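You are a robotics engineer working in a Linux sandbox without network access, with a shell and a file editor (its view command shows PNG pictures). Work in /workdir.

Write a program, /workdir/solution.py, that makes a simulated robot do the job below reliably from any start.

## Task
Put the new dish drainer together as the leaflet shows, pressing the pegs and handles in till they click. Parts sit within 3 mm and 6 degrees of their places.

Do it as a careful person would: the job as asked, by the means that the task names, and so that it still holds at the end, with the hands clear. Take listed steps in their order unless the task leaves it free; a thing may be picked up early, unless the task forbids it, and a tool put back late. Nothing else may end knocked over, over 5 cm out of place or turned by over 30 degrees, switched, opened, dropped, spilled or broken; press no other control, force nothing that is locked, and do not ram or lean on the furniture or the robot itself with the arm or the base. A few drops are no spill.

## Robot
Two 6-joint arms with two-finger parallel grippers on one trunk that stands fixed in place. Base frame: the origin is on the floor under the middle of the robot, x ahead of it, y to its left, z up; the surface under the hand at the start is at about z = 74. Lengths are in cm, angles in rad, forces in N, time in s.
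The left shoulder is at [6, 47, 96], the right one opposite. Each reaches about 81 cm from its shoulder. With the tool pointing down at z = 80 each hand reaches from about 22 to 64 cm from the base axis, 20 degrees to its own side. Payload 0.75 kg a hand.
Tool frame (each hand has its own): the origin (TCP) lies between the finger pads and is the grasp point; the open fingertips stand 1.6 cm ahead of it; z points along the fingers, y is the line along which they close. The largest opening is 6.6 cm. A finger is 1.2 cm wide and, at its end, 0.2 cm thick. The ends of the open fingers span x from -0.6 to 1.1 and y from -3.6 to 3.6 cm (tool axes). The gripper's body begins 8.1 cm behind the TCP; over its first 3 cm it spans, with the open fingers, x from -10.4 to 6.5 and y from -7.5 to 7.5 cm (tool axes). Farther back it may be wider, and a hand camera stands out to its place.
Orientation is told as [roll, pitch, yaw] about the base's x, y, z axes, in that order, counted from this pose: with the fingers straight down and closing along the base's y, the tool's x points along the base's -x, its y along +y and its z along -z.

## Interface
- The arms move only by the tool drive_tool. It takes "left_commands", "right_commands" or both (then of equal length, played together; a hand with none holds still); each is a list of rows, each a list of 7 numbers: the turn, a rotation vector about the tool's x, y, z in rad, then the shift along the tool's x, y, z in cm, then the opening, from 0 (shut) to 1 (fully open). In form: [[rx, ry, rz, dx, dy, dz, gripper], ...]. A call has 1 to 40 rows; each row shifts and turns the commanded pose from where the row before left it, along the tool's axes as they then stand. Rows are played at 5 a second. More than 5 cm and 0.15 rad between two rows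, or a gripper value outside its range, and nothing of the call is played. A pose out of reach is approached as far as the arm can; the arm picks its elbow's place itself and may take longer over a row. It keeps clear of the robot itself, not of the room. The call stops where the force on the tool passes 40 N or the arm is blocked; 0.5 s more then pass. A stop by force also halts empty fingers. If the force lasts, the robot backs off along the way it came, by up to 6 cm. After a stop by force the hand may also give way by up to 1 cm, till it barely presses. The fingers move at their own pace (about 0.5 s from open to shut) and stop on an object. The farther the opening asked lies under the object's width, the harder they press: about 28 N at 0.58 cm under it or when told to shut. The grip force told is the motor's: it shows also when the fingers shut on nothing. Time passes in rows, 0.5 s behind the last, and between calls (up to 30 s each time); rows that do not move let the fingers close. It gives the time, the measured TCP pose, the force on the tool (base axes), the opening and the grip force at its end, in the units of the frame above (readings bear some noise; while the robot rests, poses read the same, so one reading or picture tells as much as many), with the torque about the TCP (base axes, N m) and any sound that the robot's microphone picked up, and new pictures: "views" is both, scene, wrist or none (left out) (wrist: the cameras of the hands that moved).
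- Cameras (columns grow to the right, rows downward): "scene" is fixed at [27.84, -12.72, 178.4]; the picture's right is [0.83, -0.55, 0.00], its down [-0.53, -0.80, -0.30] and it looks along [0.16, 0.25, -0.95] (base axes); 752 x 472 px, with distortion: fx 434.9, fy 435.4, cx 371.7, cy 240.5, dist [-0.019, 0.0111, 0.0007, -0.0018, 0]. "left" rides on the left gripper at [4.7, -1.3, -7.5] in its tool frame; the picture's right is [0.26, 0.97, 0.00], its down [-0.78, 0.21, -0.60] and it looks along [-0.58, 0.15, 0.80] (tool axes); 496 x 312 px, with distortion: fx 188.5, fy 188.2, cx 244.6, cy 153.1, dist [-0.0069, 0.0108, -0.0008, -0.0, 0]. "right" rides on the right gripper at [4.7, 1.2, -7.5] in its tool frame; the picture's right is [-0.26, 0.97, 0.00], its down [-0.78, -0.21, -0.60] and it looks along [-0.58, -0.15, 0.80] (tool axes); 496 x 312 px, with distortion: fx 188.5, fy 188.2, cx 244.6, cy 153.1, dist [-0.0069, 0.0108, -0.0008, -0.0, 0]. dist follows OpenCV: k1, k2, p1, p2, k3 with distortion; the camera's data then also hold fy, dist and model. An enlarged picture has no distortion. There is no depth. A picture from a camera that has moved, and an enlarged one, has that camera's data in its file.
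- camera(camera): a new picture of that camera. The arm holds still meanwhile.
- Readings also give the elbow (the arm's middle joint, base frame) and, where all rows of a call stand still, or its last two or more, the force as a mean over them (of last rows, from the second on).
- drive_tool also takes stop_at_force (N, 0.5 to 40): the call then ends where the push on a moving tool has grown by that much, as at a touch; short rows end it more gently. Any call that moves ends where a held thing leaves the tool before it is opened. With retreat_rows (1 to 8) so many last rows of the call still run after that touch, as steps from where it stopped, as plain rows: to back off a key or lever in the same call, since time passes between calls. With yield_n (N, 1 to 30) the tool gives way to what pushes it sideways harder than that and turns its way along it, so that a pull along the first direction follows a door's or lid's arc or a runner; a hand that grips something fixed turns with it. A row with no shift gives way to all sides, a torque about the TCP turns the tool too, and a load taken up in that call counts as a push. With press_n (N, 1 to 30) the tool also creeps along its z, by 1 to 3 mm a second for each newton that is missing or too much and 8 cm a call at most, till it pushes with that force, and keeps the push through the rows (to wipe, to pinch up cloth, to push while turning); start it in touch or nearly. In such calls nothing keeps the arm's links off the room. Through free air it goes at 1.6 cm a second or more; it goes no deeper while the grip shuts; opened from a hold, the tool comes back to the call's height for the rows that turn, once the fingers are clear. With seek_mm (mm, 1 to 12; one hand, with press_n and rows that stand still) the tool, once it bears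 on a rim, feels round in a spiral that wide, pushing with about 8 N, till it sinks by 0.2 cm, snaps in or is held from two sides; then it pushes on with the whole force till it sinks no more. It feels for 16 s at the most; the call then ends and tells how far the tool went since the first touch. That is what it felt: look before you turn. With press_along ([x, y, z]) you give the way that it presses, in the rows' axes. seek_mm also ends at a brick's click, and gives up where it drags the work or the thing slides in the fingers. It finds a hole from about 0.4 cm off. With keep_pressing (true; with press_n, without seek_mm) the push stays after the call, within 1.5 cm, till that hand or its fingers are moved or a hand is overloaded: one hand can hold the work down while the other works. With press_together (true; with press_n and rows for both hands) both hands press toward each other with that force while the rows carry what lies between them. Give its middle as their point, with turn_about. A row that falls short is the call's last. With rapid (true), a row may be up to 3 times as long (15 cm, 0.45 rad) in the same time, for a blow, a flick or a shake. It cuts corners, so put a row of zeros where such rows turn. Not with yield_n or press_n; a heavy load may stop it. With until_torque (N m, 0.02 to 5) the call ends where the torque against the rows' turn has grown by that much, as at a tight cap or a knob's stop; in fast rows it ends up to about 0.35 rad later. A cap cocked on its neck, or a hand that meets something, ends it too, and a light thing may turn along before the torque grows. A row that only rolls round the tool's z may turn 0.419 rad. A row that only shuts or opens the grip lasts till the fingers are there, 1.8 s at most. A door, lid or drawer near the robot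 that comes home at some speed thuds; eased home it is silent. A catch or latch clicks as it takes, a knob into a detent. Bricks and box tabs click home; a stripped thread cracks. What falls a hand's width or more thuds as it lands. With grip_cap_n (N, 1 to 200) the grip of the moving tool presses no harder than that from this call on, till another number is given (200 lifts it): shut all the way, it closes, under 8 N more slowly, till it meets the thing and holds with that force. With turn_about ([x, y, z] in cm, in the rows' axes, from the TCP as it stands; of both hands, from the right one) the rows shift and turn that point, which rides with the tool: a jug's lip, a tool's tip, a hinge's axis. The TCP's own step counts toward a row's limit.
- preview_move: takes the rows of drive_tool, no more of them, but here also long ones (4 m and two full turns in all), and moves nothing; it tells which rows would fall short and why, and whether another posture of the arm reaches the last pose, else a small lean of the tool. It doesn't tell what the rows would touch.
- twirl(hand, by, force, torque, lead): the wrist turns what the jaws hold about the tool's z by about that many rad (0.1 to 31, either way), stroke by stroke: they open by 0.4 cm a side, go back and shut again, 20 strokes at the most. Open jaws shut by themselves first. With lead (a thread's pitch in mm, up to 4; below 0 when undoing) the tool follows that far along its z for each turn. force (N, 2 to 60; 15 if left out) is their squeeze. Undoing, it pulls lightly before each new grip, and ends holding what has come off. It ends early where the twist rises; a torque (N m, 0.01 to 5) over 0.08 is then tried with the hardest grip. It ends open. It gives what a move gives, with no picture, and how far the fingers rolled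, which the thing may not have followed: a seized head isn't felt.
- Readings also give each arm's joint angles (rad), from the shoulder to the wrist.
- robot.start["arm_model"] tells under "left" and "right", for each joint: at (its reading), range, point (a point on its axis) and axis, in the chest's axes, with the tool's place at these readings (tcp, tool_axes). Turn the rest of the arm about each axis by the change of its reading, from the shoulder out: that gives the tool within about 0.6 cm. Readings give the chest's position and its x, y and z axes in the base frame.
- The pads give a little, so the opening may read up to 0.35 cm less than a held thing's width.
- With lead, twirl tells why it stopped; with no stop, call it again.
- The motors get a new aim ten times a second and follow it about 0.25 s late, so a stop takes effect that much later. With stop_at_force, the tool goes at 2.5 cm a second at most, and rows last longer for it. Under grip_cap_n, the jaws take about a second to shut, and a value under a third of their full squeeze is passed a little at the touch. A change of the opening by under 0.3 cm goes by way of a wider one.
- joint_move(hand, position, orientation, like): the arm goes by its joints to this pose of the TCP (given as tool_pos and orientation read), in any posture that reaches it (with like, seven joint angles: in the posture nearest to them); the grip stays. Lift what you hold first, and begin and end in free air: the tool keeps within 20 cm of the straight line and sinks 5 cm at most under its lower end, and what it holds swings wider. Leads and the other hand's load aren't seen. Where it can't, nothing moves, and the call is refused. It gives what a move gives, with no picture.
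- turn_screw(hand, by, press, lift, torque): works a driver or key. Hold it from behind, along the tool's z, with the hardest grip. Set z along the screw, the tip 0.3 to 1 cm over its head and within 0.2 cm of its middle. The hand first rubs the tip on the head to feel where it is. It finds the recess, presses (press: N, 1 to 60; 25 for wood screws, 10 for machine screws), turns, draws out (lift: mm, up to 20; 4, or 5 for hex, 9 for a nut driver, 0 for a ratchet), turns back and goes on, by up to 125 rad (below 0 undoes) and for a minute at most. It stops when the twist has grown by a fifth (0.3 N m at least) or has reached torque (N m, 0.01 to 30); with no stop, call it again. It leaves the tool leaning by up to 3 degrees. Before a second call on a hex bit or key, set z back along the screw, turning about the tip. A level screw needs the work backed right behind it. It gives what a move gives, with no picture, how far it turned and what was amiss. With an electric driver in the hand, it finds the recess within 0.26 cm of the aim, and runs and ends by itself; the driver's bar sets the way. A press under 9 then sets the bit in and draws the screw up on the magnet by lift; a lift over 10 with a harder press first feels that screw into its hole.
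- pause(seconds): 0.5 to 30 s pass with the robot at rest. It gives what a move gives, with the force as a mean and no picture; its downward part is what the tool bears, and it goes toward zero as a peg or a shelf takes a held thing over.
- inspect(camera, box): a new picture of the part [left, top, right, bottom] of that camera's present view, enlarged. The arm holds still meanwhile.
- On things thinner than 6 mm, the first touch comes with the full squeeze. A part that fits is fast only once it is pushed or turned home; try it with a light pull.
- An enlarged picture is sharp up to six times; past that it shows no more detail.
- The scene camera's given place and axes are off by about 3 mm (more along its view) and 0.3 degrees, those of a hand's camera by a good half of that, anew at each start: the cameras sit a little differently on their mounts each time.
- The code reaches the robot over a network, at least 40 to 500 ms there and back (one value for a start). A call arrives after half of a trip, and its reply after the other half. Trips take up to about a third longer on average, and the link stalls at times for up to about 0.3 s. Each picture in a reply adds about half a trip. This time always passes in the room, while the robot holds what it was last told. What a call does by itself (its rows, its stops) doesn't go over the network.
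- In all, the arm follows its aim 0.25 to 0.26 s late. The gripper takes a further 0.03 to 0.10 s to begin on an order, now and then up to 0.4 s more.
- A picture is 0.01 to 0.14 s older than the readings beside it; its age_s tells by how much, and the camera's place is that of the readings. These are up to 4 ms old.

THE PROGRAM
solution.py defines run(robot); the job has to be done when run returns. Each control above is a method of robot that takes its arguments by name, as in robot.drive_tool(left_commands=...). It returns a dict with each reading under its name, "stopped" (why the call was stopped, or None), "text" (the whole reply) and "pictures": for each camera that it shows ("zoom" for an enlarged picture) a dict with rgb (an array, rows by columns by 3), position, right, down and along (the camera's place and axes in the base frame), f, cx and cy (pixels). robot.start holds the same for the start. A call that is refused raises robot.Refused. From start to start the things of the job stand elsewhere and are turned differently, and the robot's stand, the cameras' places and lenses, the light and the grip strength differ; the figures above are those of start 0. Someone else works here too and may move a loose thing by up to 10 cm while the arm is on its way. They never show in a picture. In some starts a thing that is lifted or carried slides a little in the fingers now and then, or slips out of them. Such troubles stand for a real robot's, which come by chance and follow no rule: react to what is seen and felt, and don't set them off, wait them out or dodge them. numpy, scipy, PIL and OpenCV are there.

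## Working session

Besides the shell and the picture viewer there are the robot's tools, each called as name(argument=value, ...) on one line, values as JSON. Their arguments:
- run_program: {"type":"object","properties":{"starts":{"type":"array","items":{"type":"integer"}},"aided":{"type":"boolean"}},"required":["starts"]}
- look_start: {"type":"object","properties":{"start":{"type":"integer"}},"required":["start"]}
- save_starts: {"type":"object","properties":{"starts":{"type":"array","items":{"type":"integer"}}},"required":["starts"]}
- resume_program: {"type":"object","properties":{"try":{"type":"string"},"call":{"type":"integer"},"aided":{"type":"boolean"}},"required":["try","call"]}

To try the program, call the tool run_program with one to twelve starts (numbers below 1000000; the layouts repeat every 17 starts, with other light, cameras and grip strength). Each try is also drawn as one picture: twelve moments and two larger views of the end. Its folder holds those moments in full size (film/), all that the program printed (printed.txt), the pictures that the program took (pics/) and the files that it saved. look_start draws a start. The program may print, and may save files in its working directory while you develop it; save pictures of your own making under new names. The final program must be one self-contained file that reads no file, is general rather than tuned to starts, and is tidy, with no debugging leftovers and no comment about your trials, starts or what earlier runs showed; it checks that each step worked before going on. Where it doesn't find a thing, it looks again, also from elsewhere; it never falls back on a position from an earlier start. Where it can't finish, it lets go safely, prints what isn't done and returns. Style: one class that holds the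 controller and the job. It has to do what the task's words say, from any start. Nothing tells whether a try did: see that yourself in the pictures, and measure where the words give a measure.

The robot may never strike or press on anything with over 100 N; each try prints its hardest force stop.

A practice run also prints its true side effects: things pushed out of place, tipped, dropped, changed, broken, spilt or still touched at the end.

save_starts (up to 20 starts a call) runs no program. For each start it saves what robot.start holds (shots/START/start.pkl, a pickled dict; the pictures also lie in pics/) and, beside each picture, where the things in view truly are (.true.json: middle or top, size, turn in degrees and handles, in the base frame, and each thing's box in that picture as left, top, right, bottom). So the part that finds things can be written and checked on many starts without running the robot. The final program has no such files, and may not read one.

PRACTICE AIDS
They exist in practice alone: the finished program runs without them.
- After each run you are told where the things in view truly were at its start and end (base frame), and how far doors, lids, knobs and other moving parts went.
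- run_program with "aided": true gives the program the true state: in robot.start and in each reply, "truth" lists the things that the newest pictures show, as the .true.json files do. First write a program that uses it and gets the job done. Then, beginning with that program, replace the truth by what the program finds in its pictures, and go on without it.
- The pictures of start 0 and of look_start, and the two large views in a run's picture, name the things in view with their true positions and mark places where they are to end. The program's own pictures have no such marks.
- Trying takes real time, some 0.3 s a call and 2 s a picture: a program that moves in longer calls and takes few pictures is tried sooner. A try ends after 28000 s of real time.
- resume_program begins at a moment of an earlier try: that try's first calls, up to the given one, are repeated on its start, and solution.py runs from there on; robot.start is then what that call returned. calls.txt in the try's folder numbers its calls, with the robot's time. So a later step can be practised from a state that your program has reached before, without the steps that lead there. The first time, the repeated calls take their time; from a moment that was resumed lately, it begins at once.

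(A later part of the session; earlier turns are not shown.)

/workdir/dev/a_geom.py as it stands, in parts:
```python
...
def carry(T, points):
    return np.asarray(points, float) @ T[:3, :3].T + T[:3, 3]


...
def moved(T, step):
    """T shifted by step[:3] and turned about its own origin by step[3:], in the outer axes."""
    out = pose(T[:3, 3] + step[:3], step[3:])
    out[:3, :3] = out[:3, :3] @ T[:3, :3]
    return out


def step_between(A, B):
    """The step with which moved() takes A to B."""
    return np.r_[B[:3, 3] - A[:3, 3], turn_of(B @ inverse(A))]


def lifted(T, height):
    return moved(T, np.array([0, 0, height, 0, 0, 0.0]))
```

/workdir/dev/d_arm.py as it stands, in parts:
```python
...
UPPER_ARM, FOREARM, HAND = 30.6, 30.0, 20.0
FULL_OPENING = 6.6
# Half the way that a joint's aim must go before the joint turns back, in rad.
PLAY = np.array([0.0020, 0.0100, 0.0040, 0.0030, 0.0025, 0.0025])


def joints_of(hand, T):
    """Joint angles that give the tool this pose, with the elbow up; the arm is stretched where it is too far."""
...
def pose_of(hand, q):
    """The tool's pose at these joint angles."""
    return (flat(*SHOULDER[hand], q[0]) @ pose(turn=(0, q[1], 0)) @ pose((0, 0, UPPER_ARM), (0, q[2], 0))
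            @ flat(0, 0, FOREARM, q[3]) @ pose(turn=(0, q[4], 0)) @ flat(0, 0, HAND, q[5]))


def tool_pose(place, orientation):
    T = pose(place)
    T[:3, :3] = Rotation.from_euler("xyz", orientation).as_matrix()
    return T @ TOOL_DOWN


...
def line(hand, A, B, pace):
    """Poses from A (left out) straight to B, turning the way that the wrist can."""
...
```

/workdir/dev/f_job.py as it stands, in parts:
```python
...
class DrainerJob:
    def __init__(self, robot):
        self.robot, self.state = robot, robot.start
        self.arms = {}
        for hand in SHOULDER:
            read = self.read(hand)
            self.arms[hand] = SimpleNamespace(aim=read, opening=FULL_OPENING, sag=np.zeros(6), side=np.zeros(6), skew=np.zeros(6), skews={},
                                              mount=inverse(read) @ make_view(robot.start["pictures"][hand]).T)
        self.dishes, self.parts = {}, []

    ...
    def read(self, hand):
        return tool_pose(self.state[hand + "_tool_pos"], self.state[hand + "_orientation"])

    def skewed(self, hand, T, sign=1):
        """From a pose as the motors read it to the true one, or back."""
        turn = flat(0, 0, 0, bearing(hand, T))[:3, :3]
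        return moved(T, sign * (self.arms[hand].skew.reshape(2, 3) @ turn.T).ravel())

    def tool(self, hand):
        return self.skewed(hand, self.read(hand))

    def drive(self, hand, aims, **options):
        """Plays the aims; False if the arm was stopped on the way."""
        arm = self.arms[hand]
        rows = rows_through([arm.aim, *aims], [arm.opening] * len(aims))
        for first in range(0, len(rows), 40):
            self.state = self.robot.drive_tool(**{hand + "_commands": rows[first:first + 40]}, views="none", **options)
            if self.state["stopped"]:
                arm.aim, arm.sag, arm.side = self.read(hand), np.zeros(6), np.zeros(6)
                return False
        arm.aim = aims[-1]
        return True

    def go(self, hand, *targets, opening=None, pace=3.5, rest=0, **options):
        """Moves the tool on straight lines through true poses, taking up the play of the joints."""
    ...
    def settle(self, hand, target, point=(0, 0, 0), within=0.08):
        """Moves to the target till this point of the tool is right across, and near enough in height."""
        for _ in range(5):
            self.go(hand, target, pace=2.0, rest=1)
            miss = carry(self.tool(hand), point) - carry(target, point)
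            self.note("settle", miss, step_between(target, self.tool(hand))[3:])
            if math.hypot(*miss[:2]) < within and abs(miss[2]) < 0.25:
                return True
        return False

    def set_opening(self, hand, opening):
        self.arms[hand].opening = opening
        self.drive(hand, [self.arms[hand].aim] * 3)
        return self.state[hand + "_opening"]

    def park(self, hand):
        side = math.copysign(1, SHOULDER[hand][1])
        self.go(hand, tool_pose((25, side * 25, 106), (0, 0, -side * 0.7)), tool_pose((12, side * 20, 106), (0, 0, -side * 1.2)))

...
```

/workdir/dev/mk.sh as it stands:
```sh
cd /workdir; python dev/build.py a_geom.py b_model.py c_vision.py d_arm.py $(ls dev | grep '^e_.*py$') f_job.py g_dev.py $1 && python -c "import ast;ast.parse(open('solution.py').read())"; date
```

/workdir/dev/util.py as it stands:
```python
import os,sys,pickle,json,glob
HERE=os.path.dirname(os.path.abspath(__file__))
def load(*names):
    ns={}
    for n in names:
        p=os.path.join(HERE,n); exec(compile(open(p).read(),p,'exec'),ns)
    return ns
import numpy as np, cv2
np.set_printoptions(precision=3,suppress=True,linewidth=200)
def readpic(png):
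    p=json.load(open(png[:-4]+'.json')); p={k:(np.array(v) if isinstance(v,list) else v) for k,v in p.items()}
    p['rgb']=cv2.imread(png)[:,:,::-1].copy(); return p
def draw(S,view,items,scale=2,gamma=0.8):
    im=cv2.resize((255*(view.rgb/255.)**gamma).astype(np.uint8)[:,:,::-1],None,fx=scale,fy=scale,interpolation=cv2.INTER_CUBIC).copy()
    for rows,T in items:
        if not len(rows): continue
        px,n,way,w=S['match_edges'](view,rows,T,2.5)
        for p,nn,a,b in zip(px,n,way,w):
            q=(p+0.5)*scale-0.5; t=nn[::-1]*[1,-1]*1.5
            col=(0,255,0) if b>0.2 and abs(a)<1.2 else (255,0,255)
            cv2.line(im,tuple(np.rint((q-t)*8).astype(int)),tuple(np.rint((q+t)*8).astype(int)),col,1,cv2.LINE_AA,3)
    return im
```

View /workdir/a.png

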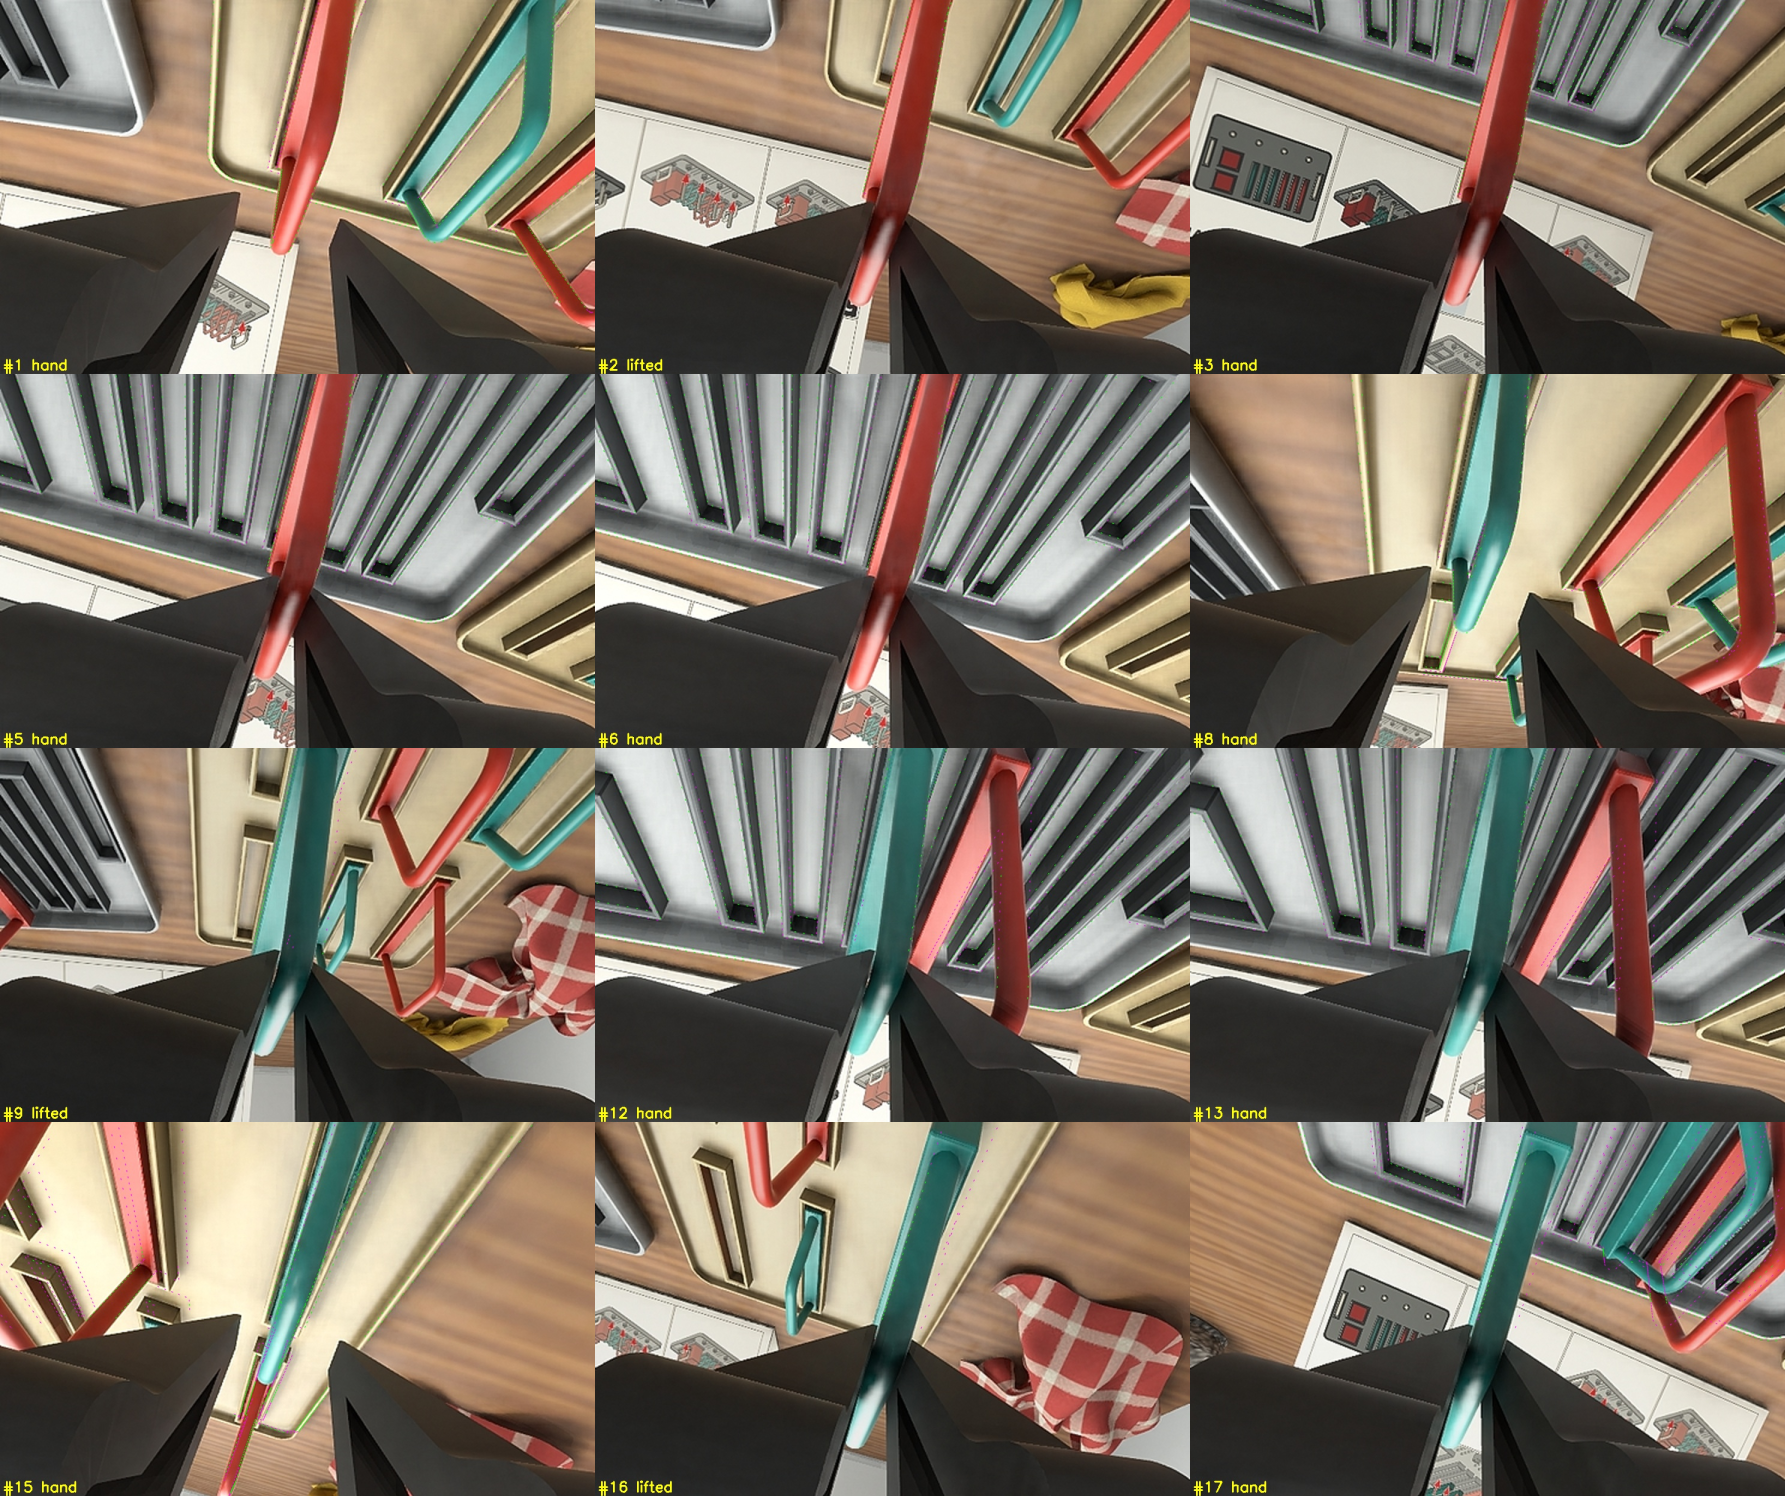

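View /workdir/runs/011_start9/film.png

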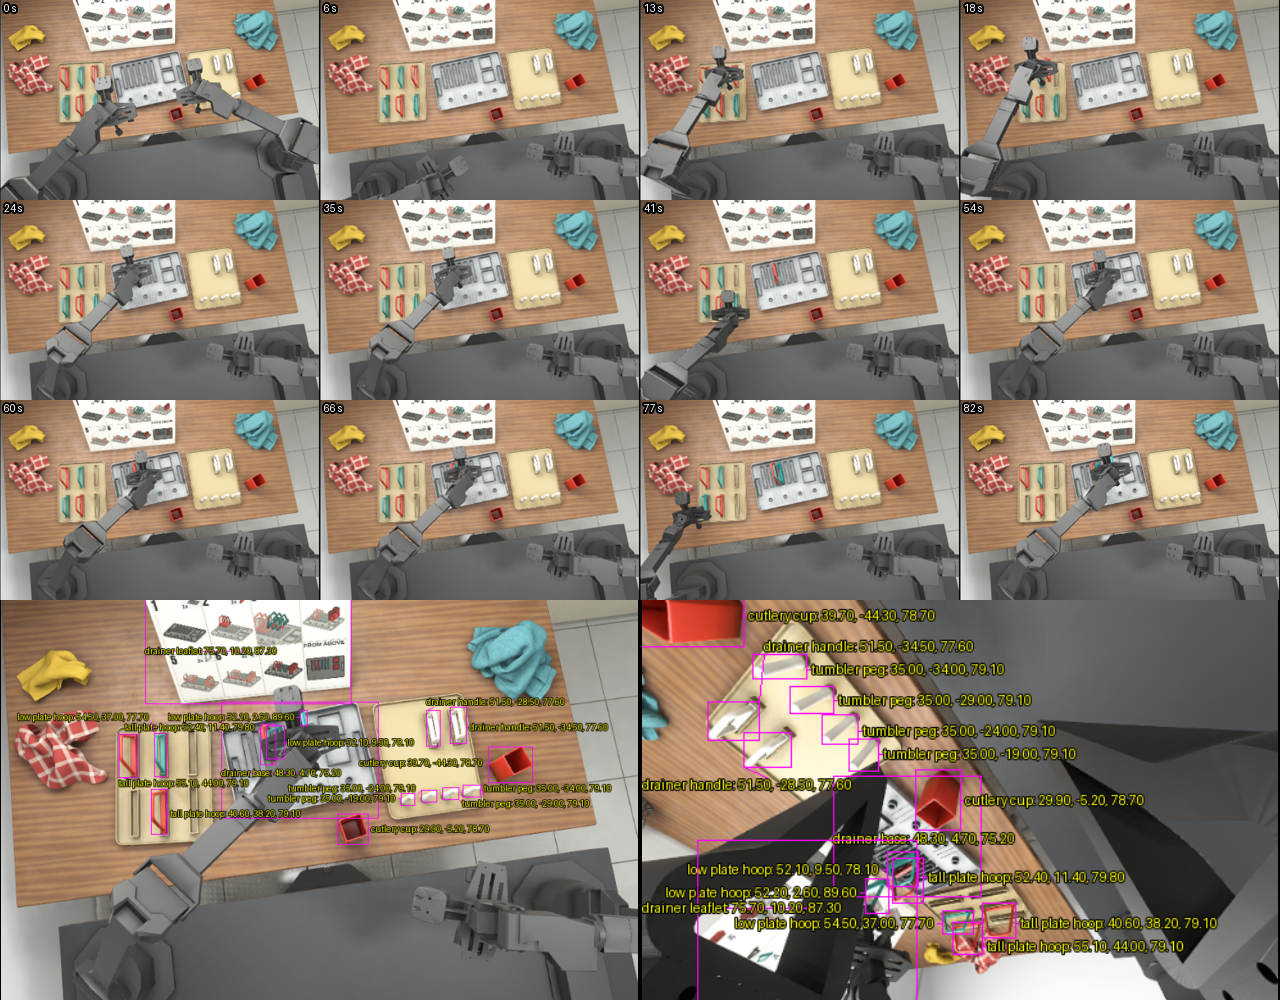

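```bash
cd /workdir; cat > dev/x3.py <<'E'
def run(robot):
    job=DrainerJob(robot); log=[]; h='left'; arm=job.arms[h]
    job.park('right')
    def rec(tag):
        s=job.state; log.append(dict(tag=tag,aim=arm.aim.copy(),read=job.read(h),j=s[h+'_joint angles'],F=s[h+'_force'],M=s[h+'_wrist_torque'],text=s['text'],truth=s.get('truth')))
    job.go(h,tool_pose((31,16,92),(0,0,-0.6)),opening=0); rec('go')
    for k in range(6): job.state=robot.pause(seconds=0.5); rec('pause')
    for k in range(6): job.drive(h,[arm.aim]); rec('zero')
    for p,o in (((31,16,77),(0,0,-0.6)),((64.5,22.5,77),(0,-0.25,-0.3))):
        T=tool_pose(p,o)
        job.go(h,lifted(job.tool(h),92-job.tool(h)[2,3]),lifted(T,15),T); rec('above'); A=arm.aim
        for d in ([0,0,-1],[0,0,-2],[0,0,-3],[-.5,.3,-3],[-1,.6,-3],[-.6,1,-3],[-1.2,0,-3],[-1,.6,-4],[0,0,-2],[0,0,-1],[0,0,0]):
            job.drive(h,[moved(A,np.array([*d,0,0,0.]))]*3); rec('press')
        for w in np.vstack([np.eye(3),-np.eye(3)]):
            job.drive(h,[moved(A,np.r_[0,0,-2.5,w*0.04])]*3); rec('twist')
        job.drive(h,[A]*3); rec('up')
    pickle.dump(log,open('k.pkl','wb'))
    job.go(h,lifted(T,15))
E
sh dev/mk.sh x3.py
```

```text
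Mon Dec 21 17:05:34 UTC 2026
```

run_program(starts=[9], aided=true)

```text
start 9: the program ran to its end; ended at 70 s after 53 calls; force stops 13, the hardest at 61 N; side effects: none; picture: runs/012_start9/film.png
truly, at the start (base frame, cm): drainer base middle [48.3, 4.7, 75.2], turned -86.0 degrees; tall plate hoop middle [55.1, 44.0, 79.1], turned -95.0 degrees; tall plate hoop middle [40.6, 38.1, 79.1], turned -95.0 degrees; tall plate hoop middle [54.0, 30.0, 79.1], turned -95.0 degrees; low plate hoop middle [41.2, 45.1, 77.7], turned -95.0 degrees; low plate hoop middle [54.5, 37.0, 77.7], turned -95.0 degrees; low plate hoop middle [40.0, 31.2, 77.7], turned -95.0 degrees; cutlery cup middle [29.9, -5.2, 78.7], turned 101.0 degrees; cutlery cup middle [39.7, -44.3, 78.7], turned 19.0 degrees; tumbler peg middle [35.0, -19.0, 79.1], turned 90.0 degrees; tumbler peg middle [35.0, -24.0, 79.1], turned 90.0 degrees; tumbler peg middle [35.0, -29.0, 79.1], turned 90.0 degrees; tumbler peg middle [35.0, -34.0, 79.1], turned 90.0 degrees; drainer handle middle [51.5, -28.5, 77.6], turned -90.0 degrees; drainer handle middle [51.5, -34.5, 77.6], turned -90.0 degrees; peg packing tray middle [45.5, -26.5, 74.8], turned -90.0 degrees
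truly, at the end (base frame, cm): drainer base middle [48.3, 4.7, 75.2], turned -86.0 degrees; tall plate hoop middle [55.1, 44.0, 79.1], turned -95.0 degrees; tall plate hoop middle [40.6, 38.1, 79.1], turned -95.0 degrees; tall plate hoop middle [54.0, 30.0, 79.1], turned -95.0 degrees; low plate hoop middle [41.2, 45.1, 77.7], turned -95.0 degrees; low plate hoop middle [54.5, 37.0, 77.7], turned -95.0 degrees; low plate hoop middle [40.0, 31.2, 77.7], turned -95.0 degrees; cutlery cup middle [29.9, -5.2, 78.7], turned 101.0 degrees; cutlery cup middle [39.7, -44.3, 78.7], turned 19.0 degrees; tumbler peg middle [35.0, -19.0, 79.1], turned 90.0 degrees; tumbler peg middle [35.0, -24.0, 79.1], turned 90.0 degrees; tumbler peg middle [35.0, -29.0, 79.1], turned 90.0 degrees; tumbler peg middle [35.0, -34.0, 79.1], turned 90.0 degrees; drainer handle middle [51.5, -28.5, 77.6], turned -90.0 degrees; drainer handle middle [51.5, -34.5, 77.6], turned -90.0 degrees; drainer leaflet middle [75.7, 10.2, 87.3], turned -92.0 degrees
```

```bash
cd /workdir; cat > dev/t4.py <<'E'
from util import *
S=load('a_geom.py','d_arm.py'); globals().update(S)
L=pickle.load(open(sys.argv[1]+'/k.pkl','rb')); h='left'
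def jac(q):
    T=pose_of(h,q); return np.array([step_between(T,pose_of(h,q+1e-5*e))/1e-5 for e in np.eye(6)]).T
E=[];TT=[]
for l in L:
    q=joints_of(h,l['read']); e=q-joints_of(h,l['aim']); J=jac(q); J[:3]/=100
    tau=J.T@np.r_[l['F'],l['M']]; E.append(e);TT.append(tau)
    print(l['tag'],l['read'][:3,3],np.round(e*1000,0),np.round(tau,2),l['F'],len(l['truth'] or []))
E=np.array(E);TT=np.array(TT)
for sl in (slice(13,32),slice(32,None)):
  for j in range(6):
    a,b=np.polyfit(E[sl,j],TT[sl,j],1); print(j,round(a,1),round(b,2),np.corrcoef(E[sl,j],TT[sl,j])[0,1].round(2),end=' | ')
  print()
print(L[15]['text'][-400:])
E
python dev/t4.py $(ls -d runs/* | tail -1)
```

```text
go [30.96 15.88 92.14] [  0.  -7. -14.   1.  14.  -9.] [ 0.11 -0.63 -0.7   0.11 -0.08  0.02] [0.9, -0.6, 1.8] 16
pause [30.89 15.84 91.99] [ -2.  -6. -10.   2.   8.  -7.] [ 0.08 -0.44 -0.43 -0.    0.06 -0.02] [0.5, -0.4, 1.5] 16
pause [30.88 15.85 91.97] [-2. -6. -9.  2.  7. -7.] [ 0.42 -0.73 -0.57  0.13  0.08 -0.03] [1.0, 0.3, 2.2] 16
pause [30.87 15.86 91.94] [-2. -6. -7.  2.  6. -7.] [ 0.24 -0.87 -0.93  0.05 -0.12 -0.04] [1.2, -0.7, 2.4] 16
pause [30.87 15.87 91.94] [-2. -6. -8.  1.  7. -7.] [-0.01 -0.23 -0.12 -0.03  0.13  0.01] [0.0, 0.0, 0.9] 16
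pause [30.86 15.87 91.92] [-2. -6. -7.  1.  6. -7.] [ 0.03 -0.74 -0.6  -0.01  0.03 -0.01] [0.3, -0.3, 2.1] 16
pause [30.85 15.88 91.91] [-2. -6. -7.  1.  6. -7.] [-0.1  -0.53 -0.34 -0.08  0.11 -0.01] [-0.2, -0.2, 1.6] 16
zero [30.85 15.88 91.89] [-2. -6. -6.  1.  5. -7.] [ 0.   -0.71 -0.53  0.    0.08  0.01] [0.2, -0.2, 2.1] 16
zero [30.82 15.89 91.87] [-3. -6. -5.  1.  4. -7.] [ 0.61 -0.43 -0.32  0.26  0.05 -0.01] [1.3, 0.8, 1.3] 16
zero [30.82 15.89 91.86] [-2. -5. -6.  1.  6. -7.] [-0.27 -0.48 -0.33 -0.12  0.07 -0.01] [-0.5, -0.5, 1.4] 16
zero [30.81 15.89 91.85] [-3. -5. -6.  3.  7. -9.] [ 0.2  -0.13 -0.36  0.1  -0.13 -0.01] [1.0, -0.5, 0.4] 16
zero [30.81 15.9  91.84] [-3. -5. -6.  3.  6. -9.] [ 0.18 -0.68 -0.36  0.07  0.12  0.01] [0.2, 0.5, 1.9] 16
zero [30.81 15.9  91.83] [-3. -5. -6.  3.  6. -9.] [ 0.11 -0.05 -0.03  0.04  0.06 -0.02] [0.2, 0.1, 0.3] 16
above [31.17 15.96 76.92] [ -0.  -4. -15.  -1.   8.   1.] [ 0.19 -0.92 -1.03  0.06 -0.26 -0.  ] [1.6, -1.2, 1.7] 16
press [31.14 15.98 75.79] [ -1.  -2. -13.  -1.   4.   1.] [-0.25 -0.63 -0.22 -0.1   0.17 -0.01] [-0.5, -0.4, 2.0] 16
press [31.15 15.98 75.73] [ -1. -26. -12.  -1.  26.   0.] [ 0.35 -8.5  -1.04  0.09  2.15  0.03] [-4.7, 7.3, 26.8] 16
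press [31.18 15.95 75.74] [0. 0. 0. 0. 0. 0.] [ 0.07 -0.08  0.16 -0.07  0.   -0.05] [-0.5, 0.7, 0.2] 16
press [31.18 15.98 75.71] [0. 0. 0. 0. 0. 0.] [ 0.06 -0.23  0.4   0.06  0.16  0.03] [-1.0, 1.6, 1.0] 16
press [31.14 16.03 75.71] [0. 0. 0. 0. 0. 0.] [-0.33  0.48  0.77 -0.05  0.24  0.03] [-1.7, 0.9, -0.6] 16
press [31.11 16.08 75.7 ] [0. 0. 0. 0. 0. 0.] [0.06 0.12 1.01 0.01 0.46 0.01] [-1.8, 2.5, 0.9] 16
press [31.11 16.11 75.69] [0. 0. 0. 0. 0. 0.] [ 0.12 -0.75  0.05  0.05  0.14 -0.01] [-0.7, 1.3, 2.3] 16
press [31.09 16.16 75.71] [0. 0. 0. 0. 0. 0.] [-0.05  0.32  0.93 -0.03  0.39 -0.02] [-1.7, 1.8, 0.2] 16
press [31.12 16.08 75.71] [ -0. -33.   2.   1.   7.  -3.] [ 0.18 -7.4   0.62  0.03  2.51  0.01] [-7.6, 10.1, 25.2] 16
press [31.   16.26 75.72] [-0. -6. -2.  3. -2. -4.] [ 0.13 -0.83 -0.44  0.04 -0.08 -0.02] [0.2, 0.2, 1.9] 16
press [30.73 16.64 75.86] [ 0. 16. -2.  3. -1. -6.] [-0.12  0.58 -0.54 -0.03 -0.61  0.01] [1.2, -1.9, -3.0] 16
twist [30.77 16.6  75.72] [0. 0. 0. 0. 0. 0.] [ 0.05 -2.26 -1.38  0.13 -0.1   0.07] [0.9, -0.6, 5.4] 16
twist [30.75 16.57 75.72] [0. 0. 0. 0. 0. 0.] [-0.23 -1.57 -0.38 -0.04  0.26  0.02] [-1.1, 0.5, 4.6] 16
twist [30.75 16.64 75.72] [0. 0. 0. 0. 0. 0.] [-0.07  0.58  1.2  -0.04  0.49 -0.02] [-2.0, 2.1, -0.2] 16
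twist [30.83 16.4  75.7 ] [0. 0. 0. 0. 0. 0.] [-0.45  0.48  0.76 -0.06  0.25  0.04] [-1.9, 0.7, -0.6] 16
twist [30.83 16.54 75.73] [0. 0. 0. 0. 0. 0.] [-0.08  0.04  0.88  0.04  0.42  0.05] [-1.8, 2.1, 1.0] 16
twist [30.77 16.48 75.72] [0. 0. 0. 0. 0. 0.] [ 0.23 -1.53 -0.12  0.04  0.35 -0.03] [-0.8, 1.8, 4.8] 16
up [30.54 16.79 75.75] [ -2.  13.  11.   5. -13.   4.] [ 0.19  0.9   0.53  0.12 -0.08  0.04] [0.1, 0.8, -2.5] 16
above [64.28 22.6  76.65] [  1. -16.  19. -13. -12.   5.] [ 0.08 -0.97 -0.7   0.01 -0.22 -0.  ] [1.3, -0.4, 1.3] 16
press [64.19 22.63 75.51] [  1. -14.  19. -14.  -9.   6.] [-0.02 -1.34  0.44 -0.08  1.16 -0.02] [-5.8, 2.4, 4.4] 16
press [64.28 22.58 75.48] [  1. -29.  17. -14.   5.   6.] [ 0.12 -6.35 -0.09  0.01  3.08 -0.04] [-16.6, 7.1, 16.5] 16
press [64.53 22.44 75.47] [ -0. -44.  14. -12.  12.   5.] [ -0.04 -10.85  -1.25  -0.04   4.05  -0.03] [-23.4, 9.7, 26.0] 16
press [64.48 22.47 75.47] [ -2. -31.  -9. -11.   6.   3.] [  0.63 -11.33  -4.83   0.18   0.44  -0.01] [-5.1, 3.2, 20.4] 16
press [64.4  22.52 75.48] [ -2. -26. -16. -13. -13.   4.] [  0.35 -10.86  -7.06   0.13  -2.07  -0.03] [6.8, -2.3, 15.1] 16
press [64.42 22.5  75.48] [-12. -35.   3.  -9. -23.  -2.] [-0.98 -8.05 -3.4  -0.2   0.05 -0.01] [-5.7, 0.7, 14.2] 16
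press [64.41 22.54 75.48] [  8. -28. -12. -12. -16.  14.] [ 0.05 -8.99 -5.19  0.08 -1.19  0.03] [1.8, -0.6, 13.5] 16
press [64.43 22.52 75.47] [ -3. -45. -13.  -9.   2.   2.] [  0.4  -12.94  -5.13   0.21   0.7    0.01] [-8.2, 4.1, 23.9] 16
press [64.55 22.46 75.49] [ -1. -25.  11.  -7.  -5.   0.] [ 0.5  -5.06  0.11  0.25  2.52  0.09] [-14.8, 7.2, 13.3] 16
press [64.52 22.46 75.5 ] [ -1.  -3.   1.  -7. -12.   0.] [-0.19 -1.06  0.14 -0.01  0.58 -0.  ] [-4.4, 1.5, 2.9] 16
press [64.26 22.54 75.51] [ -1.  11.   4.  -8. -18.   0.] [ 0.11 -1.28 -1.63  0.08 -1.16  0.02] [4.8, -1.8, 0.1] 16
twist [64.58 22.42 75.47] [0. 0. 0. 0. 0. 0.] [ 0.06 -2.92 -1.72  0.11 -0.44  0.02] [0.8, -0.2, 4.2] 16
twist [64.69 22.36 75.52] [ -3. -29.   2.  -3.   5.   6.] [ 0.15 -5.19 -0.53  0.09  2.25  0.02] [-12.7, 5.6, 12.8] 16
twist [64.66 22.4  75.5 ] [ -2. -13. -33.  -6.  39.  11.] [-0.4  -8.1  -2.94 -0.09  1.05 -0.03] [-6.8, 2.1, 15.7] 16
twist [64.66 22.39 75.47] [ -4. -24.  -8.   3.  16.   1.] [-0.12 -8.4  -3.77  0.02  0.18  0.02] [-3.1, 1.1, 14.8] 16
twist [64.67 22.37 75.43] [ -0. -15. -27. -14.  34.  20.] [-0.33 -8.9  -3.55 -0.08  0.6  -0.  ] [-5.6, 1.8, 16.5] 16
twist [64.72 22.31 75.49] [ -4. -24.  -8.   0.  11.   6.] [-0.2  -4.88 -0.47  0.04  1.82 -0.  ] [-12.1, 4.7, 11.7] 16
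up [64.22 22.72 75.49] [  2.  15.  -5. -11.  -4.  18.] [ 0.17 -0.88 -2.16  0.01 -1.95 -0.02] [8.8, -3.4, -2.0] 16
0 -165.2 -0.03 -0.33 | 1 210.3 -0.65 0.9 | 2 67.2 0.22 0.52 | 3 10.7 0.01 0.26 | 4 67.8 0.26 0.65 | 5 3.0 0.01 0.2 | 
0 43.4 0.08 0.45 | 1 190.4 -2.46 0.78 | 2 99.0 -2.08 0.67 | 3 3.6 0.07 0.17 | 4 40.4 0.56 0.41 | 5 -1.3 0.01 -0.26 | 
ght_mean force: [0.03, -0.86, -0.78]
right_wrist_torque: [0.07, -0.01, 0.0]
right_opening: 6.6
right_grip_force: 0.2
right_joint angles: [1.356, -0.271, 0.0, 1.859, -0.01, 1.559, 0.161]
right_elbow: [5.39, -49.18, 126.52]
left joints allow a turn about the tool's z of: [3.316, -2.793]
chest position: [-0.04, 0.01, 96.01]
chest axes: [[1.0, 0.0, 0.0004], [0.0, 1.0, -0.0001], [-0.0004, 0.0001, 1.0]]
```

```bash
cd /workdir; python - <<'E'
p='dev/d_arm.py'; s=open(p).read()
s=s.replace('''# Half the way that a joint's aim must go before the joint turns back, in rad.
PLAY = np.array([0.0020, 0.0100, 0.0040, 0.0030, 0.0025, 0.0025])
''','')
s=s.replace('''def tool_pose(''','''def joint_rates(hand, q):
    """The tool's step (rows) for a turn of each joint (columns)."""
    T = pose_of(hand, q)
    return np.column_stack([step_between(T, pose_of(hand, q + nudge)) for nudge in np.eye(6) * 1e-5]) / 1e-5


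def play(q):
    """How far each joint's aim must lead before the joint follows, in rad. The shoulder's grows with its load."""
    out = UPPER_ARM * math.sin(q[1]) + FOREARM * math.sin(q[1] + q[2])
    return np.array([0.003, 0.00026 * max(out, 25), 0.006, 0.004, 0.0035, 0.0035])


def tool_pose(''')
open(p,'w').write(s)
p='dev/f_job.py'; s=open(p).read()
a=s.index("    def go("); b=s.index("    def set_opening")
s=s[:a]+'''    def track(self, hand, targets, pace):
        """Aims that take the tool on straight lines through true poses, leading each joint by its play, and the last joint angles."""
        arm = self.arms[hand]
        corners = [self.read(hand)] + [self.skewed(hand, T, -1) for T in targets]
        q, side, aims = joints_of(hand, corners[0]), np.zeros(6), []
        for A, B in zip(corners, corners[1:]):
            for T in line(hand, A, B, pace):
                goal = joints_of(hand, T)
                turning = np.abs(goal - q) > 0.0008
                side, q = np.where(turning, np.sign(goal - q), side), np.where(turning, goal, q)
                aims.append(pose_of(hand, goal - arm.sag + play(goal) * side))
        return aims, goal

    def go(self, hand, *targets, opening=None, pace=3.5, **options):
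        arm = self.arms[hand]
        arm.opening = arm.opening if opening is None else opening
        aims, goal = self.track(hand, targets, pace)
        return self.drive(hand, aims + aims[-1:] * 2 + [pose_of(hand, goal - arm.sag)], **options)

    def settle(self, hand, target, point=(0, 0, 0), within=0.08):
        """Brings this point of the tool right over its place. Each joint comes from the side that a way down would take."""
        arm = self.arms[hand]
        for _ in range(4):
            aims, goal = self.track(hand, [target], 2.0)
            lead = play(goal) * np.where(joints_of(hand, lifted(pose_of(hand, goal), -1)) - goal > -0.0008, 1, -1)
            back, forth, middle = (pose_of(hand, goal - arm.sag + share * lead) for share in (-1.1, 1, 0))
            if not self.drive(hand, aims[:-1] + [back] * 3 + [forth] * 3 + [middle]):
                return False
            arm.sag += joints_of(hand, self.read(hand)) - goal
            miss = carry(self.tool(hand), point) - carry(target, point)
            self.note("settle", miss, step_between(target, self.tool(hand))[3:])
            if math.hypot(*miss[:2]) < within and abs(miss[2]) < 2.5 * within:
                return True
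        return False

'''+s[b:]
s=s.replace(", rest=1","").replace(" side=np.zeros(6),","").replace("arm.aim, arm.sag, arm.side = self.read(hand), np.zeros(6), np.zeros(6)","arm.aim, arm.sag = self.read(hand), np.zeros(6)")
open(p,'w').write(s)
E
cat > dev/x3.py <<'E'
def run(robot):
    job=DrainerJob(robot); log=[]; h='left'; arm=job.arms[h]; rng=np.random.default_rng(0)
    job.park('right')
    def rec(tag):
        s=job.state; log.append(dict(tag=tag,aim=arm.aim.copy(),read=job.read(h),j=s[h+'_joint angles'],F=s[h+'_force'],M=s[h+'_wrist_torque'],text=s['text'],truth=s.get('truth')))
    for p,o in (((31,16,77),(0,0,-0.6)),((63,21,77),(0,-0.38,0))):
        T=tool_pose(p,o)
        job.go(h,lifted(job.tool(h),92-job.tool(h)[2,3]),lifted(T,15),opening=0)
        foot=T[2,:3]*-8
        for k in range(4):
            A=moved(T,np.r_[rng.normal(0,.2,2),3,rng.normal(0,.01,3)]); job.settle(h,A,foot,0.06)
            job.state=robot.pause(seconds=2); job.note('later',carry(job.tool(h),foot)-carry(A,foot))
            for d in (-0.8,-1.8):
                job.go(h,lifted(A,d),pace=0.4); job.note('  down',carry(job.tool(h),foot)-carry(lifted(A,d),foot))
            job.go(h,A,pace=0.6); job.note('  up',carry(job.tool(h),foot)-carry(A,foot))
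        job.go(h,lifted(T,-1.9),pace=0.5); rec('touch')
        q=joints_of(h,arm.aim)+[0,0.012,0.01,0,0,0]
        for j in range(6):
            for s in (-1,1):
                job.drive(h,[pose_of(h,q+np.eye(6)[j]*s*[.012,.008,.014,.025,.02,.03][j])]*4); rec('j%d'%j)
        job.go(h,T); job.go(h,lifted(T,-1.0),pace=0.5); rec('near')
        for kw in (dict(press_n=15),dict(press_n=15,yield_n=1)):
            job.state=robot.drive_tool(left_commands=[[0]*7]*15,views='none',press_along=(-job.read(h)[2,:3]).tolist(),**kw); rec(str(kw))
            job.state=robot.pause(seconds=0.5); rec('after')
            arm.aim=job.read(h); arm.sag[:]=0
            job.go(h,T); rec('back'); job.go(h,lifted(T,-1.0),pace=0.5)
    pickle.dump(log,open('k.pkl','wb'))
    job.go(h,lifted(T,15))
E
sh dev/mk.sh x3.py
```

```text
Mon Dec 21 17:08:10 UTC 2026
```

run_program(starts=[9], aided=true)

```text
start 9: the program ran to its end; ended at 211 s after 106 calls; force stops 0; side effects: none; picture: runs/013_start9/film.png
truly, at the start (base frame, cm): drainer base middle [48.3, 4.7, 75.2], turned -86.0 degrees; tall plate hoop middle [55.1, 44.0, 79.1], turned -95.0 degrees; tall plate hoop middle [40.6, 38.1, 79.1], turned -95.0 degrees; tall plate hoop middle [54.0, 30.0, 79.1], turned -95.0 degrees; low plate hoop middle [41.2, 45.1, 77.7], turned -95.0 degrees; low plate hoop middle [54.5, 37.0, 77.7], turned -95.0 degrees; low plate hoop middle [40.0, 31.2, 77.7], turned -95.0 degrees; cutlery cup middle [29.9, -5.2, 78.7], turned 101.0 degrees; cutlery cup middle [39.7, -44.3, 78.7], turned 19.0 degrees; tumbler peg middle [35.0, -19.0, 79.1], turned 90.0 degrees; tumbler peg middle [35.0, -24.0, 79.1], turned 90.0 degrees; tumbler peg middle [35.0, -29.0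, 79.1], turned 90.0 degrees; tumbler peg middle [35.0, -34.0, 79.1], turned 90.0 degrees; drainer handle middle [51.5, -28.5, 77.6], turned -90.0 degrees; drainer handle middle [51.5, -34.5, 77.6], turned -90.0 degrees; peg packing tray middle [45.5, -26.5, 74.8], turned -90.0 degrees
truly, at the end (base frame, cm): drainer base middle [48.3, 4.7, 75.2], turned -86.0 degrees; tall plate hoop middle [55.1, 44.0, 79.1], turned -95.0 degrees; tall plate hoop middle [40.6, 38.1, 79.1], turned -95.0 degrees; tall plate hoop middle [54.0, 30.0, 79.1], turned -95.0 degrees; low plate hoop middle [41.2, 45.1, 77.7], turned -95.0 degrees; low plate hoop middle [54.5, 37.0, 77.7], turned -95.0 degrees; low plate hoop middle [40.0, 31.2, 77.7], turned -95.0 degrees; cutlery cup middle [29.9, -5.2, 78.7], turned 101.0 degrees; cutlery cup middle [39.7, -44.3, 78.7], turned 19.0 degrees; tumbler peg middle [35.0, -19.0, 79.1], turned 90.0 degrees; tumbler peg middle [35.0, -24.0, 79.1], turned 90.0 degrees; tumbler peg middle [35.0, -29.0, 79.1], turned 90.0 degrees; tumbler peg middle [35.0, -34.0, 79.1], turned 90.0 degrees; drainer handle middle [51.5, -28.5, 77.6], turned -90.0 degrees; drainer handle middle [51.5, -34.5, 77.6], turned -90.0 degrees; drainer leaflet middle [75.7, 10.2, 87.3], turned -92.0 degrees
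```

```bash
cd /workdir; R=$(ls -d runs/* | tail -1); cut -d' ' -f2- $R/log.txt | sed 's/\] \[.*//' | paste - - - - - -; python dev/t4.py $R | head -44; python - <<E
import pickle
L=pickle.load(open('$R/k.pkl','rb'))
for l in L:
    if 'press' in l['tag']: print([x for x in l['text'].split('\n') if not x.startswith(('right','chest','left_j','left_e'))])
E
```

```text
settle [-0.1   0.1  -0.08	settle [ 0.12 -0.09 -0.09	settle [-0.02  0.15 -0.06	settle [-0.01  0.07  0.04	later [-0.02  0.05  0.07] 	  down [ 0.1  -0.15  0.17] 
  down [ 0.04 -0.12  0.09] 	  up [-0.03  0.03 -0.12] 	settle [-0.08 -0.09 -0.21	settle [0.14 0.04 0.28	settle [-0.01 -0.03  0.09	later [ 0.02 -0.07  0.1 ] 
  down [-0.11  0.06 -0.11] 	  down [ 0.04 -0.13 -0.01] 	  up [-0.01  0.07 -0.17] 	settle [-0.09  0.06 -0.22	settle [0.   0.01 0.01	later [ 0.03 -0.02  0.04] 
  down [-0.06  0.02 -0.03] 	  down [-0.   -0.13  0.22] 	  up [ 0.   -0.04 -0.01] 	settle [ 0.11 -0.16  0.25	settle [-0.12  0.24 -0.11	settle [ 0.12 -0.15 -0.01
settle [ 0.13  0.03 -0.03	later [ 0.12  0.03 -0.02] 	  down [ 0.07 -0.11 -0.02] 	  down [-0.25 -0.04  0.13] 	  up [-0.13  0.05 -0.09] 	settle [-0.79  0.4  -1.87
settle [-0.09  0.11 -0.36	settle [-0.03 -0.04 -0.  	later [-0.01 -0.06  0.07] 	  down [ 0.15 -0.11  0.2 ] 	  down [ 0.22 -0.05  0.18] 	  up [ 0.2  -0.03 -0.09] 
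settle [ 0.11  0.05 -0.04	settle [-0.23  0.05 -0.22	settle [ 0.18 -0.07  0.45	settle [ 0.16 -0.05  0.12	later [ 0.19 -0.07  0.15] 	  down [-0.14 -0.1  -0.08] 
  down [-0.07 -0.07 -0.03] 	  up [-0.19 -0.   -0.36] 	settle [-0.13 -0.02 -0.15	settle [ 0.05 -0.05  0.11	settle [ 0.03  0.02 -0.09	later [ 0.03  0.02 -0.07] 
  down [-0.05  0.    0.18] 	  down [-0.09 -0.05 -0.14] 	  up [ 0.01 -0.1  -0.1 ] 	settle [-0.03  0.04  0.07	later [-0.04  0.03  0.09] 	  down [-0.08 -0.11 -0.05] 
  down [-0.1  -0.14 -0.01] 	  up [-0.17  0.06 -0.31] 				
touch [30.85 15.95 75.71] [  2. -11.  -1.   2.  15.   4.] [ 0.   -4.23  1.28  0.02  2.06  0.04] [-6.1, 7.8, 15.9] 16
j0 [30.86 15.98 75.72] [ 14. -24. -10.   2.  15.   4.] [ 0.87 -7.06 -1.08  0.21  1.59 -0.03] [-2.5, 6.5, 21.8] 16
j0 [30.87 15.95 75.72] [-11. -24. -10.   5.  13.   0.] [-0.91 -7.83 -1.6  -0.19  1.57  0.13] [-5.3, 3.5, 23.7] 16
j1 [30.86 15.96 75.72] [  5. -16.  -9.  -5.  13.  10.] [-0.09 -5.82 -0.51  0.    1.59  0.03] [-4.2, 5.0, 18.7] 16
j1 [30.87 15.98 75.72] [  2. -32.  -9.   5.  13.  -0.] [ 0.28 -8.51 -1.42  0.04  1.87  0.01] [-4.2, 6.4, 26.2] 16
j2 [30.86 15.95 75.71] [  2. -24.   5.   2.  12.   3.] [ 0.08 -6.05  1.54 -0.    2.76 -0.02] [-8.2, 10.5, 22.3] 16
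j2 [30.86 15.99 75.72] [  4. -27. -16.  -2.   3.   9.] [ 0.28 -8.28 -4.05 -0.    0.15 -0.03] [0.8, 0.0, 21.3] 16
j3 [30.86 15.99 75.72] [ 11. -26.  -4.   2.   6.   8.] [ 0.56 -6.08 -0.88  0.25  1.27  0.08] [-2.6, 5.8, 18.6] 16
j3 [30.86 15.96 75.72] [ -4. -26.  -4.  -4.   5.  -5.] [-0.55 -6.35 -0.23 -0.34  1.7  -0.08] [-6.6, 5.7, 20.4] 16
j4 [30.85 15.96 75.71] [  1. -26.  -4.   4.  25.   7.] [-0.1  -7.52  0.35  0.11  2.7   0.14] [-7.0, 8.9, 25.9] 16
j4 [30.86 15.97 75.72] [  2. -23. -11.   3.  -3.   3.] [ 0.47 -5.7  -2.    0.15  0.38  0.02] [-0.6, 2.7, 15.3] 16
j5 [30.88 15.99 75.72] [  4. -23. -11.   0.  16.   6.] [ 0.48 -7.37 -1.75  0.12  1.36  0.01] [-2.1, 4.6, 22.0] 16
j5 [30.86 15.95 75.72] [  2. -24. -10.   1.  13.  -9.] [ 0.32 -8.03 -1.69  0.07  1.57 -0.02] [-3.2, 5.2, 24.2] 16
near [30.9  15.93 75.96] [ 4.  8. -6. -1.  5.  3.] [-0.09 -0.16 -0.17 -0.   -0.    0.02] [0.1, -0.4, 0.4] 16
{'press_n': 15} [31.06 15.76 75.74] [  3.  12.  -4.   1. -16.   1.] [ 0.26 -5.3   0.34  0.08  1.8   0.01] [-4.9, 7.2, 17.9] 16
after [31.06 15.76 75.74] [  4.  13.  -5.   1. -15.   2.] [ 0.21 -4.93  0.8   0.06  2.01 -0.  ] [-5.5, 7.7, 17.5] 16
back [30.74 16.15 76.07] [-2. 23.  0. -2. -9. -1.] [-0.43  0.35 -0.17 -0.08 -0.17  0.03] [-0.1, -1.5, -1.3] 16
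{'press_n': 15, 'yield_n': 1} [30.97 15.97 75.71] [ -1.   6.   4.  -1. -14.   2.] [-0.17 -6.32 -1.32 -0.06  1.18  0.01] [-3.4, 3.6, 18.9] 16
after [30.97 15.97 75.71] [ -1.   6.   4.  -1. -14.   2.] [ 0.25 -6.5  -1.47  0.06  1.15 -0.  ] [-2.5, 4.1, 19.3] 16
back [30.76 16.27 75.93] [  0.  25.   4.  -2. -15.   3.] [ 0.   -0.21 -0.72  0.   -0.41 -0.01] [1.1, -1.4, -0.5] 16
touch [63.11 20.9  75.47] [ 1. 25.  0. -0.  3. -4.] [ 0.48 -2.55 -0.8   0.16  0.3  -0.03] [-2.2, 1.8, 5.1] 16
j0 [63.1  20.92 75.48] [12. 12. -6.  3.  1. -1.] [ 0.56 -5.6  -2.98  0.36 -0.36 -0.03] [0.6, 0.6, 9.2] 16
j0 [63.11 20.89 75.48] [-11.  13.  -9.  -1.   3.  -2.] [-1.61 -5.96 -3.1  -0.14 -0.44 -0.02] [-1.3, -2.3, 9.9] 16
j1 [63.11 20.9  75.49] [  0.  22. -11.   1.   5.  -3.] [-0.22 -0.9   0.26 -0.07  0.42 -0.02] [-4.0, 1.5, 2.5] 16
j1 [63.11 20.91 75.49] [-0.  4. -8.  4.  2. -7.] [-0.24 -5.77 -1.93  0.12  0.44 -0.03] [-5.6, 2.1, 11.2] 16
j2 [63.12 20.89 75.48] [ 1. 14.  4. -1.  3. -1.] [ 0.16 -3.04 -0.11  0.11  1.07  0.03] [-6.6, 3.3, 7.5] 16
j2 [63.1  20.93 75.49] [  2.   9. -14.  -2.  -6.  -1.] [-0.18 -7.81 -5.5   0.43 -1.75 -0.01] [5.9, -3.1, 10.5] 16
j3 [63.12 20.93 75.48] [ 5.  9. -2.  8. -7.  0.] [-0.17 -4.03 -1.21  0.18  0.32  0.05] [-4.8, 2.0, 7.9] 16
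j3 [63.12 20.89 75.5 ] [-3. 12. -6. -8. -1. -1.] [-0.54 -2.25 -0.71 -0.11  0.09 -0.04] [-3.1, 0.5, 4.3] 16
j4 [63.23 20.8  75.47] [ 0. 11. -1.  4.  4.  2.] [-0.34 -5.18 -1.81  0.22  0.42  0.08] [-4.3, 1.4, 10.1] 16
j4 [63.03 20.93 75.5 ] [ -0.  11.  -7.   2. -14.  -1.] [-0.12 -4.32 -2.73  0.21 -0.84 -0.01] [1.4, -0.8, 6.1] 16
j5 [63.05 20.93 75.48] [  0.  13. -11.  -2.   9.   9.] [ 0.25 -4.87 -2.01  0.28  0.19  0.03] [-2.2, 1.4, 9.0] 16
j5 [63.06 20.89 75.46] [ -1.  12.  -5.   5.   0. -11.] [-0.32 -6.65 -3.39  0.19 -0.34 -0.05] [-0.7, -0.4, 11.2] 16
near [63.04 20.95 75.92] [ 1. 31.  4. -1. -6. -2.] [-0.4   0.1  -0.38 -0.07 -0.4   0.01] [1.6, -1.4, -0.9] 16
{'press_n': 15} [63.45 20.72 75.44] [  0.  50. -11.   6. -24.  -7.] [ 0.41 -7.15 -0.13  0.18  2.57 -0.  ] [-16.5, 8.2, 17.8] 16
after [63.46 20.71 75.44] [  0.  50. -12.   6. -24.  -7.] [ 0.37 -6.52 -0.08  0.13  2.38  0.01] [-15.2, 7.6, 16.3] 16
back [62.87 21.06 75.48] [  0.  28.  -3.   1. -16.  -4.] [ 0.07  0.92  1.37 -0.09  0.78 -0.01] [-4.1, 2.0, -0.1] 16
{'press_n': 15, 'yield_n': 1} [63.06 20.99 75.46] [  2.  -1.  26.   3. -45.  -7.] [ -0.15 -10.03  -4.39   0.37  -0.02  -0.  ] [-4.3, 1.6, 18.0] 16
after [63.06 20.99 75.46] [  2.  -2.  28.   5. -48.  -9.] [  0.75 -10.03  -4.17   0.56   0.17   0.01] [-4.7, 3.4, 18.3] 16
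back [62.44 21.22 75.51] [-1. 20.  9.  2. -2. -9.] [ 0.07 -1.52  0.34  0.1   0.88  0.04] [-5.0, 2.4, 4.4] 16
0 84.7 -0.16 0.79 | 1 254.0 -7.29 0.67 | 2 130.9 -0.82 0.48 | 3 21.4 0.09 0.43 | 4 -24.2 0.19 -0.23 | 5 4.1 0.0 0.46 | 
0 58.3 0.07 0.18 | 1 78.4 -6.95 0.36 | 2 -97.7 -0.92 -0.68 | 3 46.9 0.0 0.62 | 4 -5.9 0.63 -0.09 | 5 1.4 0.01 0.18 | 
tation: [-0.009, -0.005, 1.197]
right_force: [0.1, 0.3, 0.2]
['time: 95.8', 'left_tool_pos: [31.06, 15.76, 75.74]', 'left_orientation: [-0.003, -0.012, -0.597]', 'left_force: [-4.9, 7.2, 17.9]', 'left_mean force: [-4.31, 6.78, 16.59]', 'left_wrist_torque: [0.07, 0.09, -0.01]', 'left_opening: 0.03', 'left_grip_force: 26.1', "left joints allow a turn about the tool's z of: [3.316, -2.618]"]
['time: 103.5', 'left_tool_pos: [30.97, 15.97, 75.71]', 'left_orientation: [-0.002, -0.004, -0.602]', 'left_force: [-3.4, 3.6, 18.9]', 'left_mean force: [-2.46, 3.77, 16.04]', 'left_wrist_torque: [0.15, 0.15, -0.01]', 'left_opening: 0.03', 'left_grip_force: 26.0', "left joints allow a turn about the tool's z of: [3.316, -2.793]"]
['time: 196.8', 'left_tool_pos: [63.45, 20.72, 75.44]', 'left_orientation: [-0.005, -0.398, -0.004]', 'left_force: [-16.5, 8.2, 17.8]', 'left_mean force: [-12.94, 6.29, 13.11]', 'left_wrist_torque: [0.09, 0.28, 0.04]', 'left_opening: 0.03', 'left_grip_force: 25.6', "left joints allow a turn about the tool's z of: [3.665, -2.443]"]
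['time: 204.7', 'left_tool_pos: [63.06, 20.99, 75.46]', 'left_orientation: [-0.014, -0.396, 0.003]', 'left_force: [-4.3, 1.6, 18.0]', 'left_mean force: [-4.59, 1.95, 14.88]', 'left_wrist_torque: [0.14, 0.27, 0.06]', 'left_opening: 0.03', 'left_grip_force: 26.0', "left joints allow a turn about the tool's z of: [3.665, -2.443]"]
```

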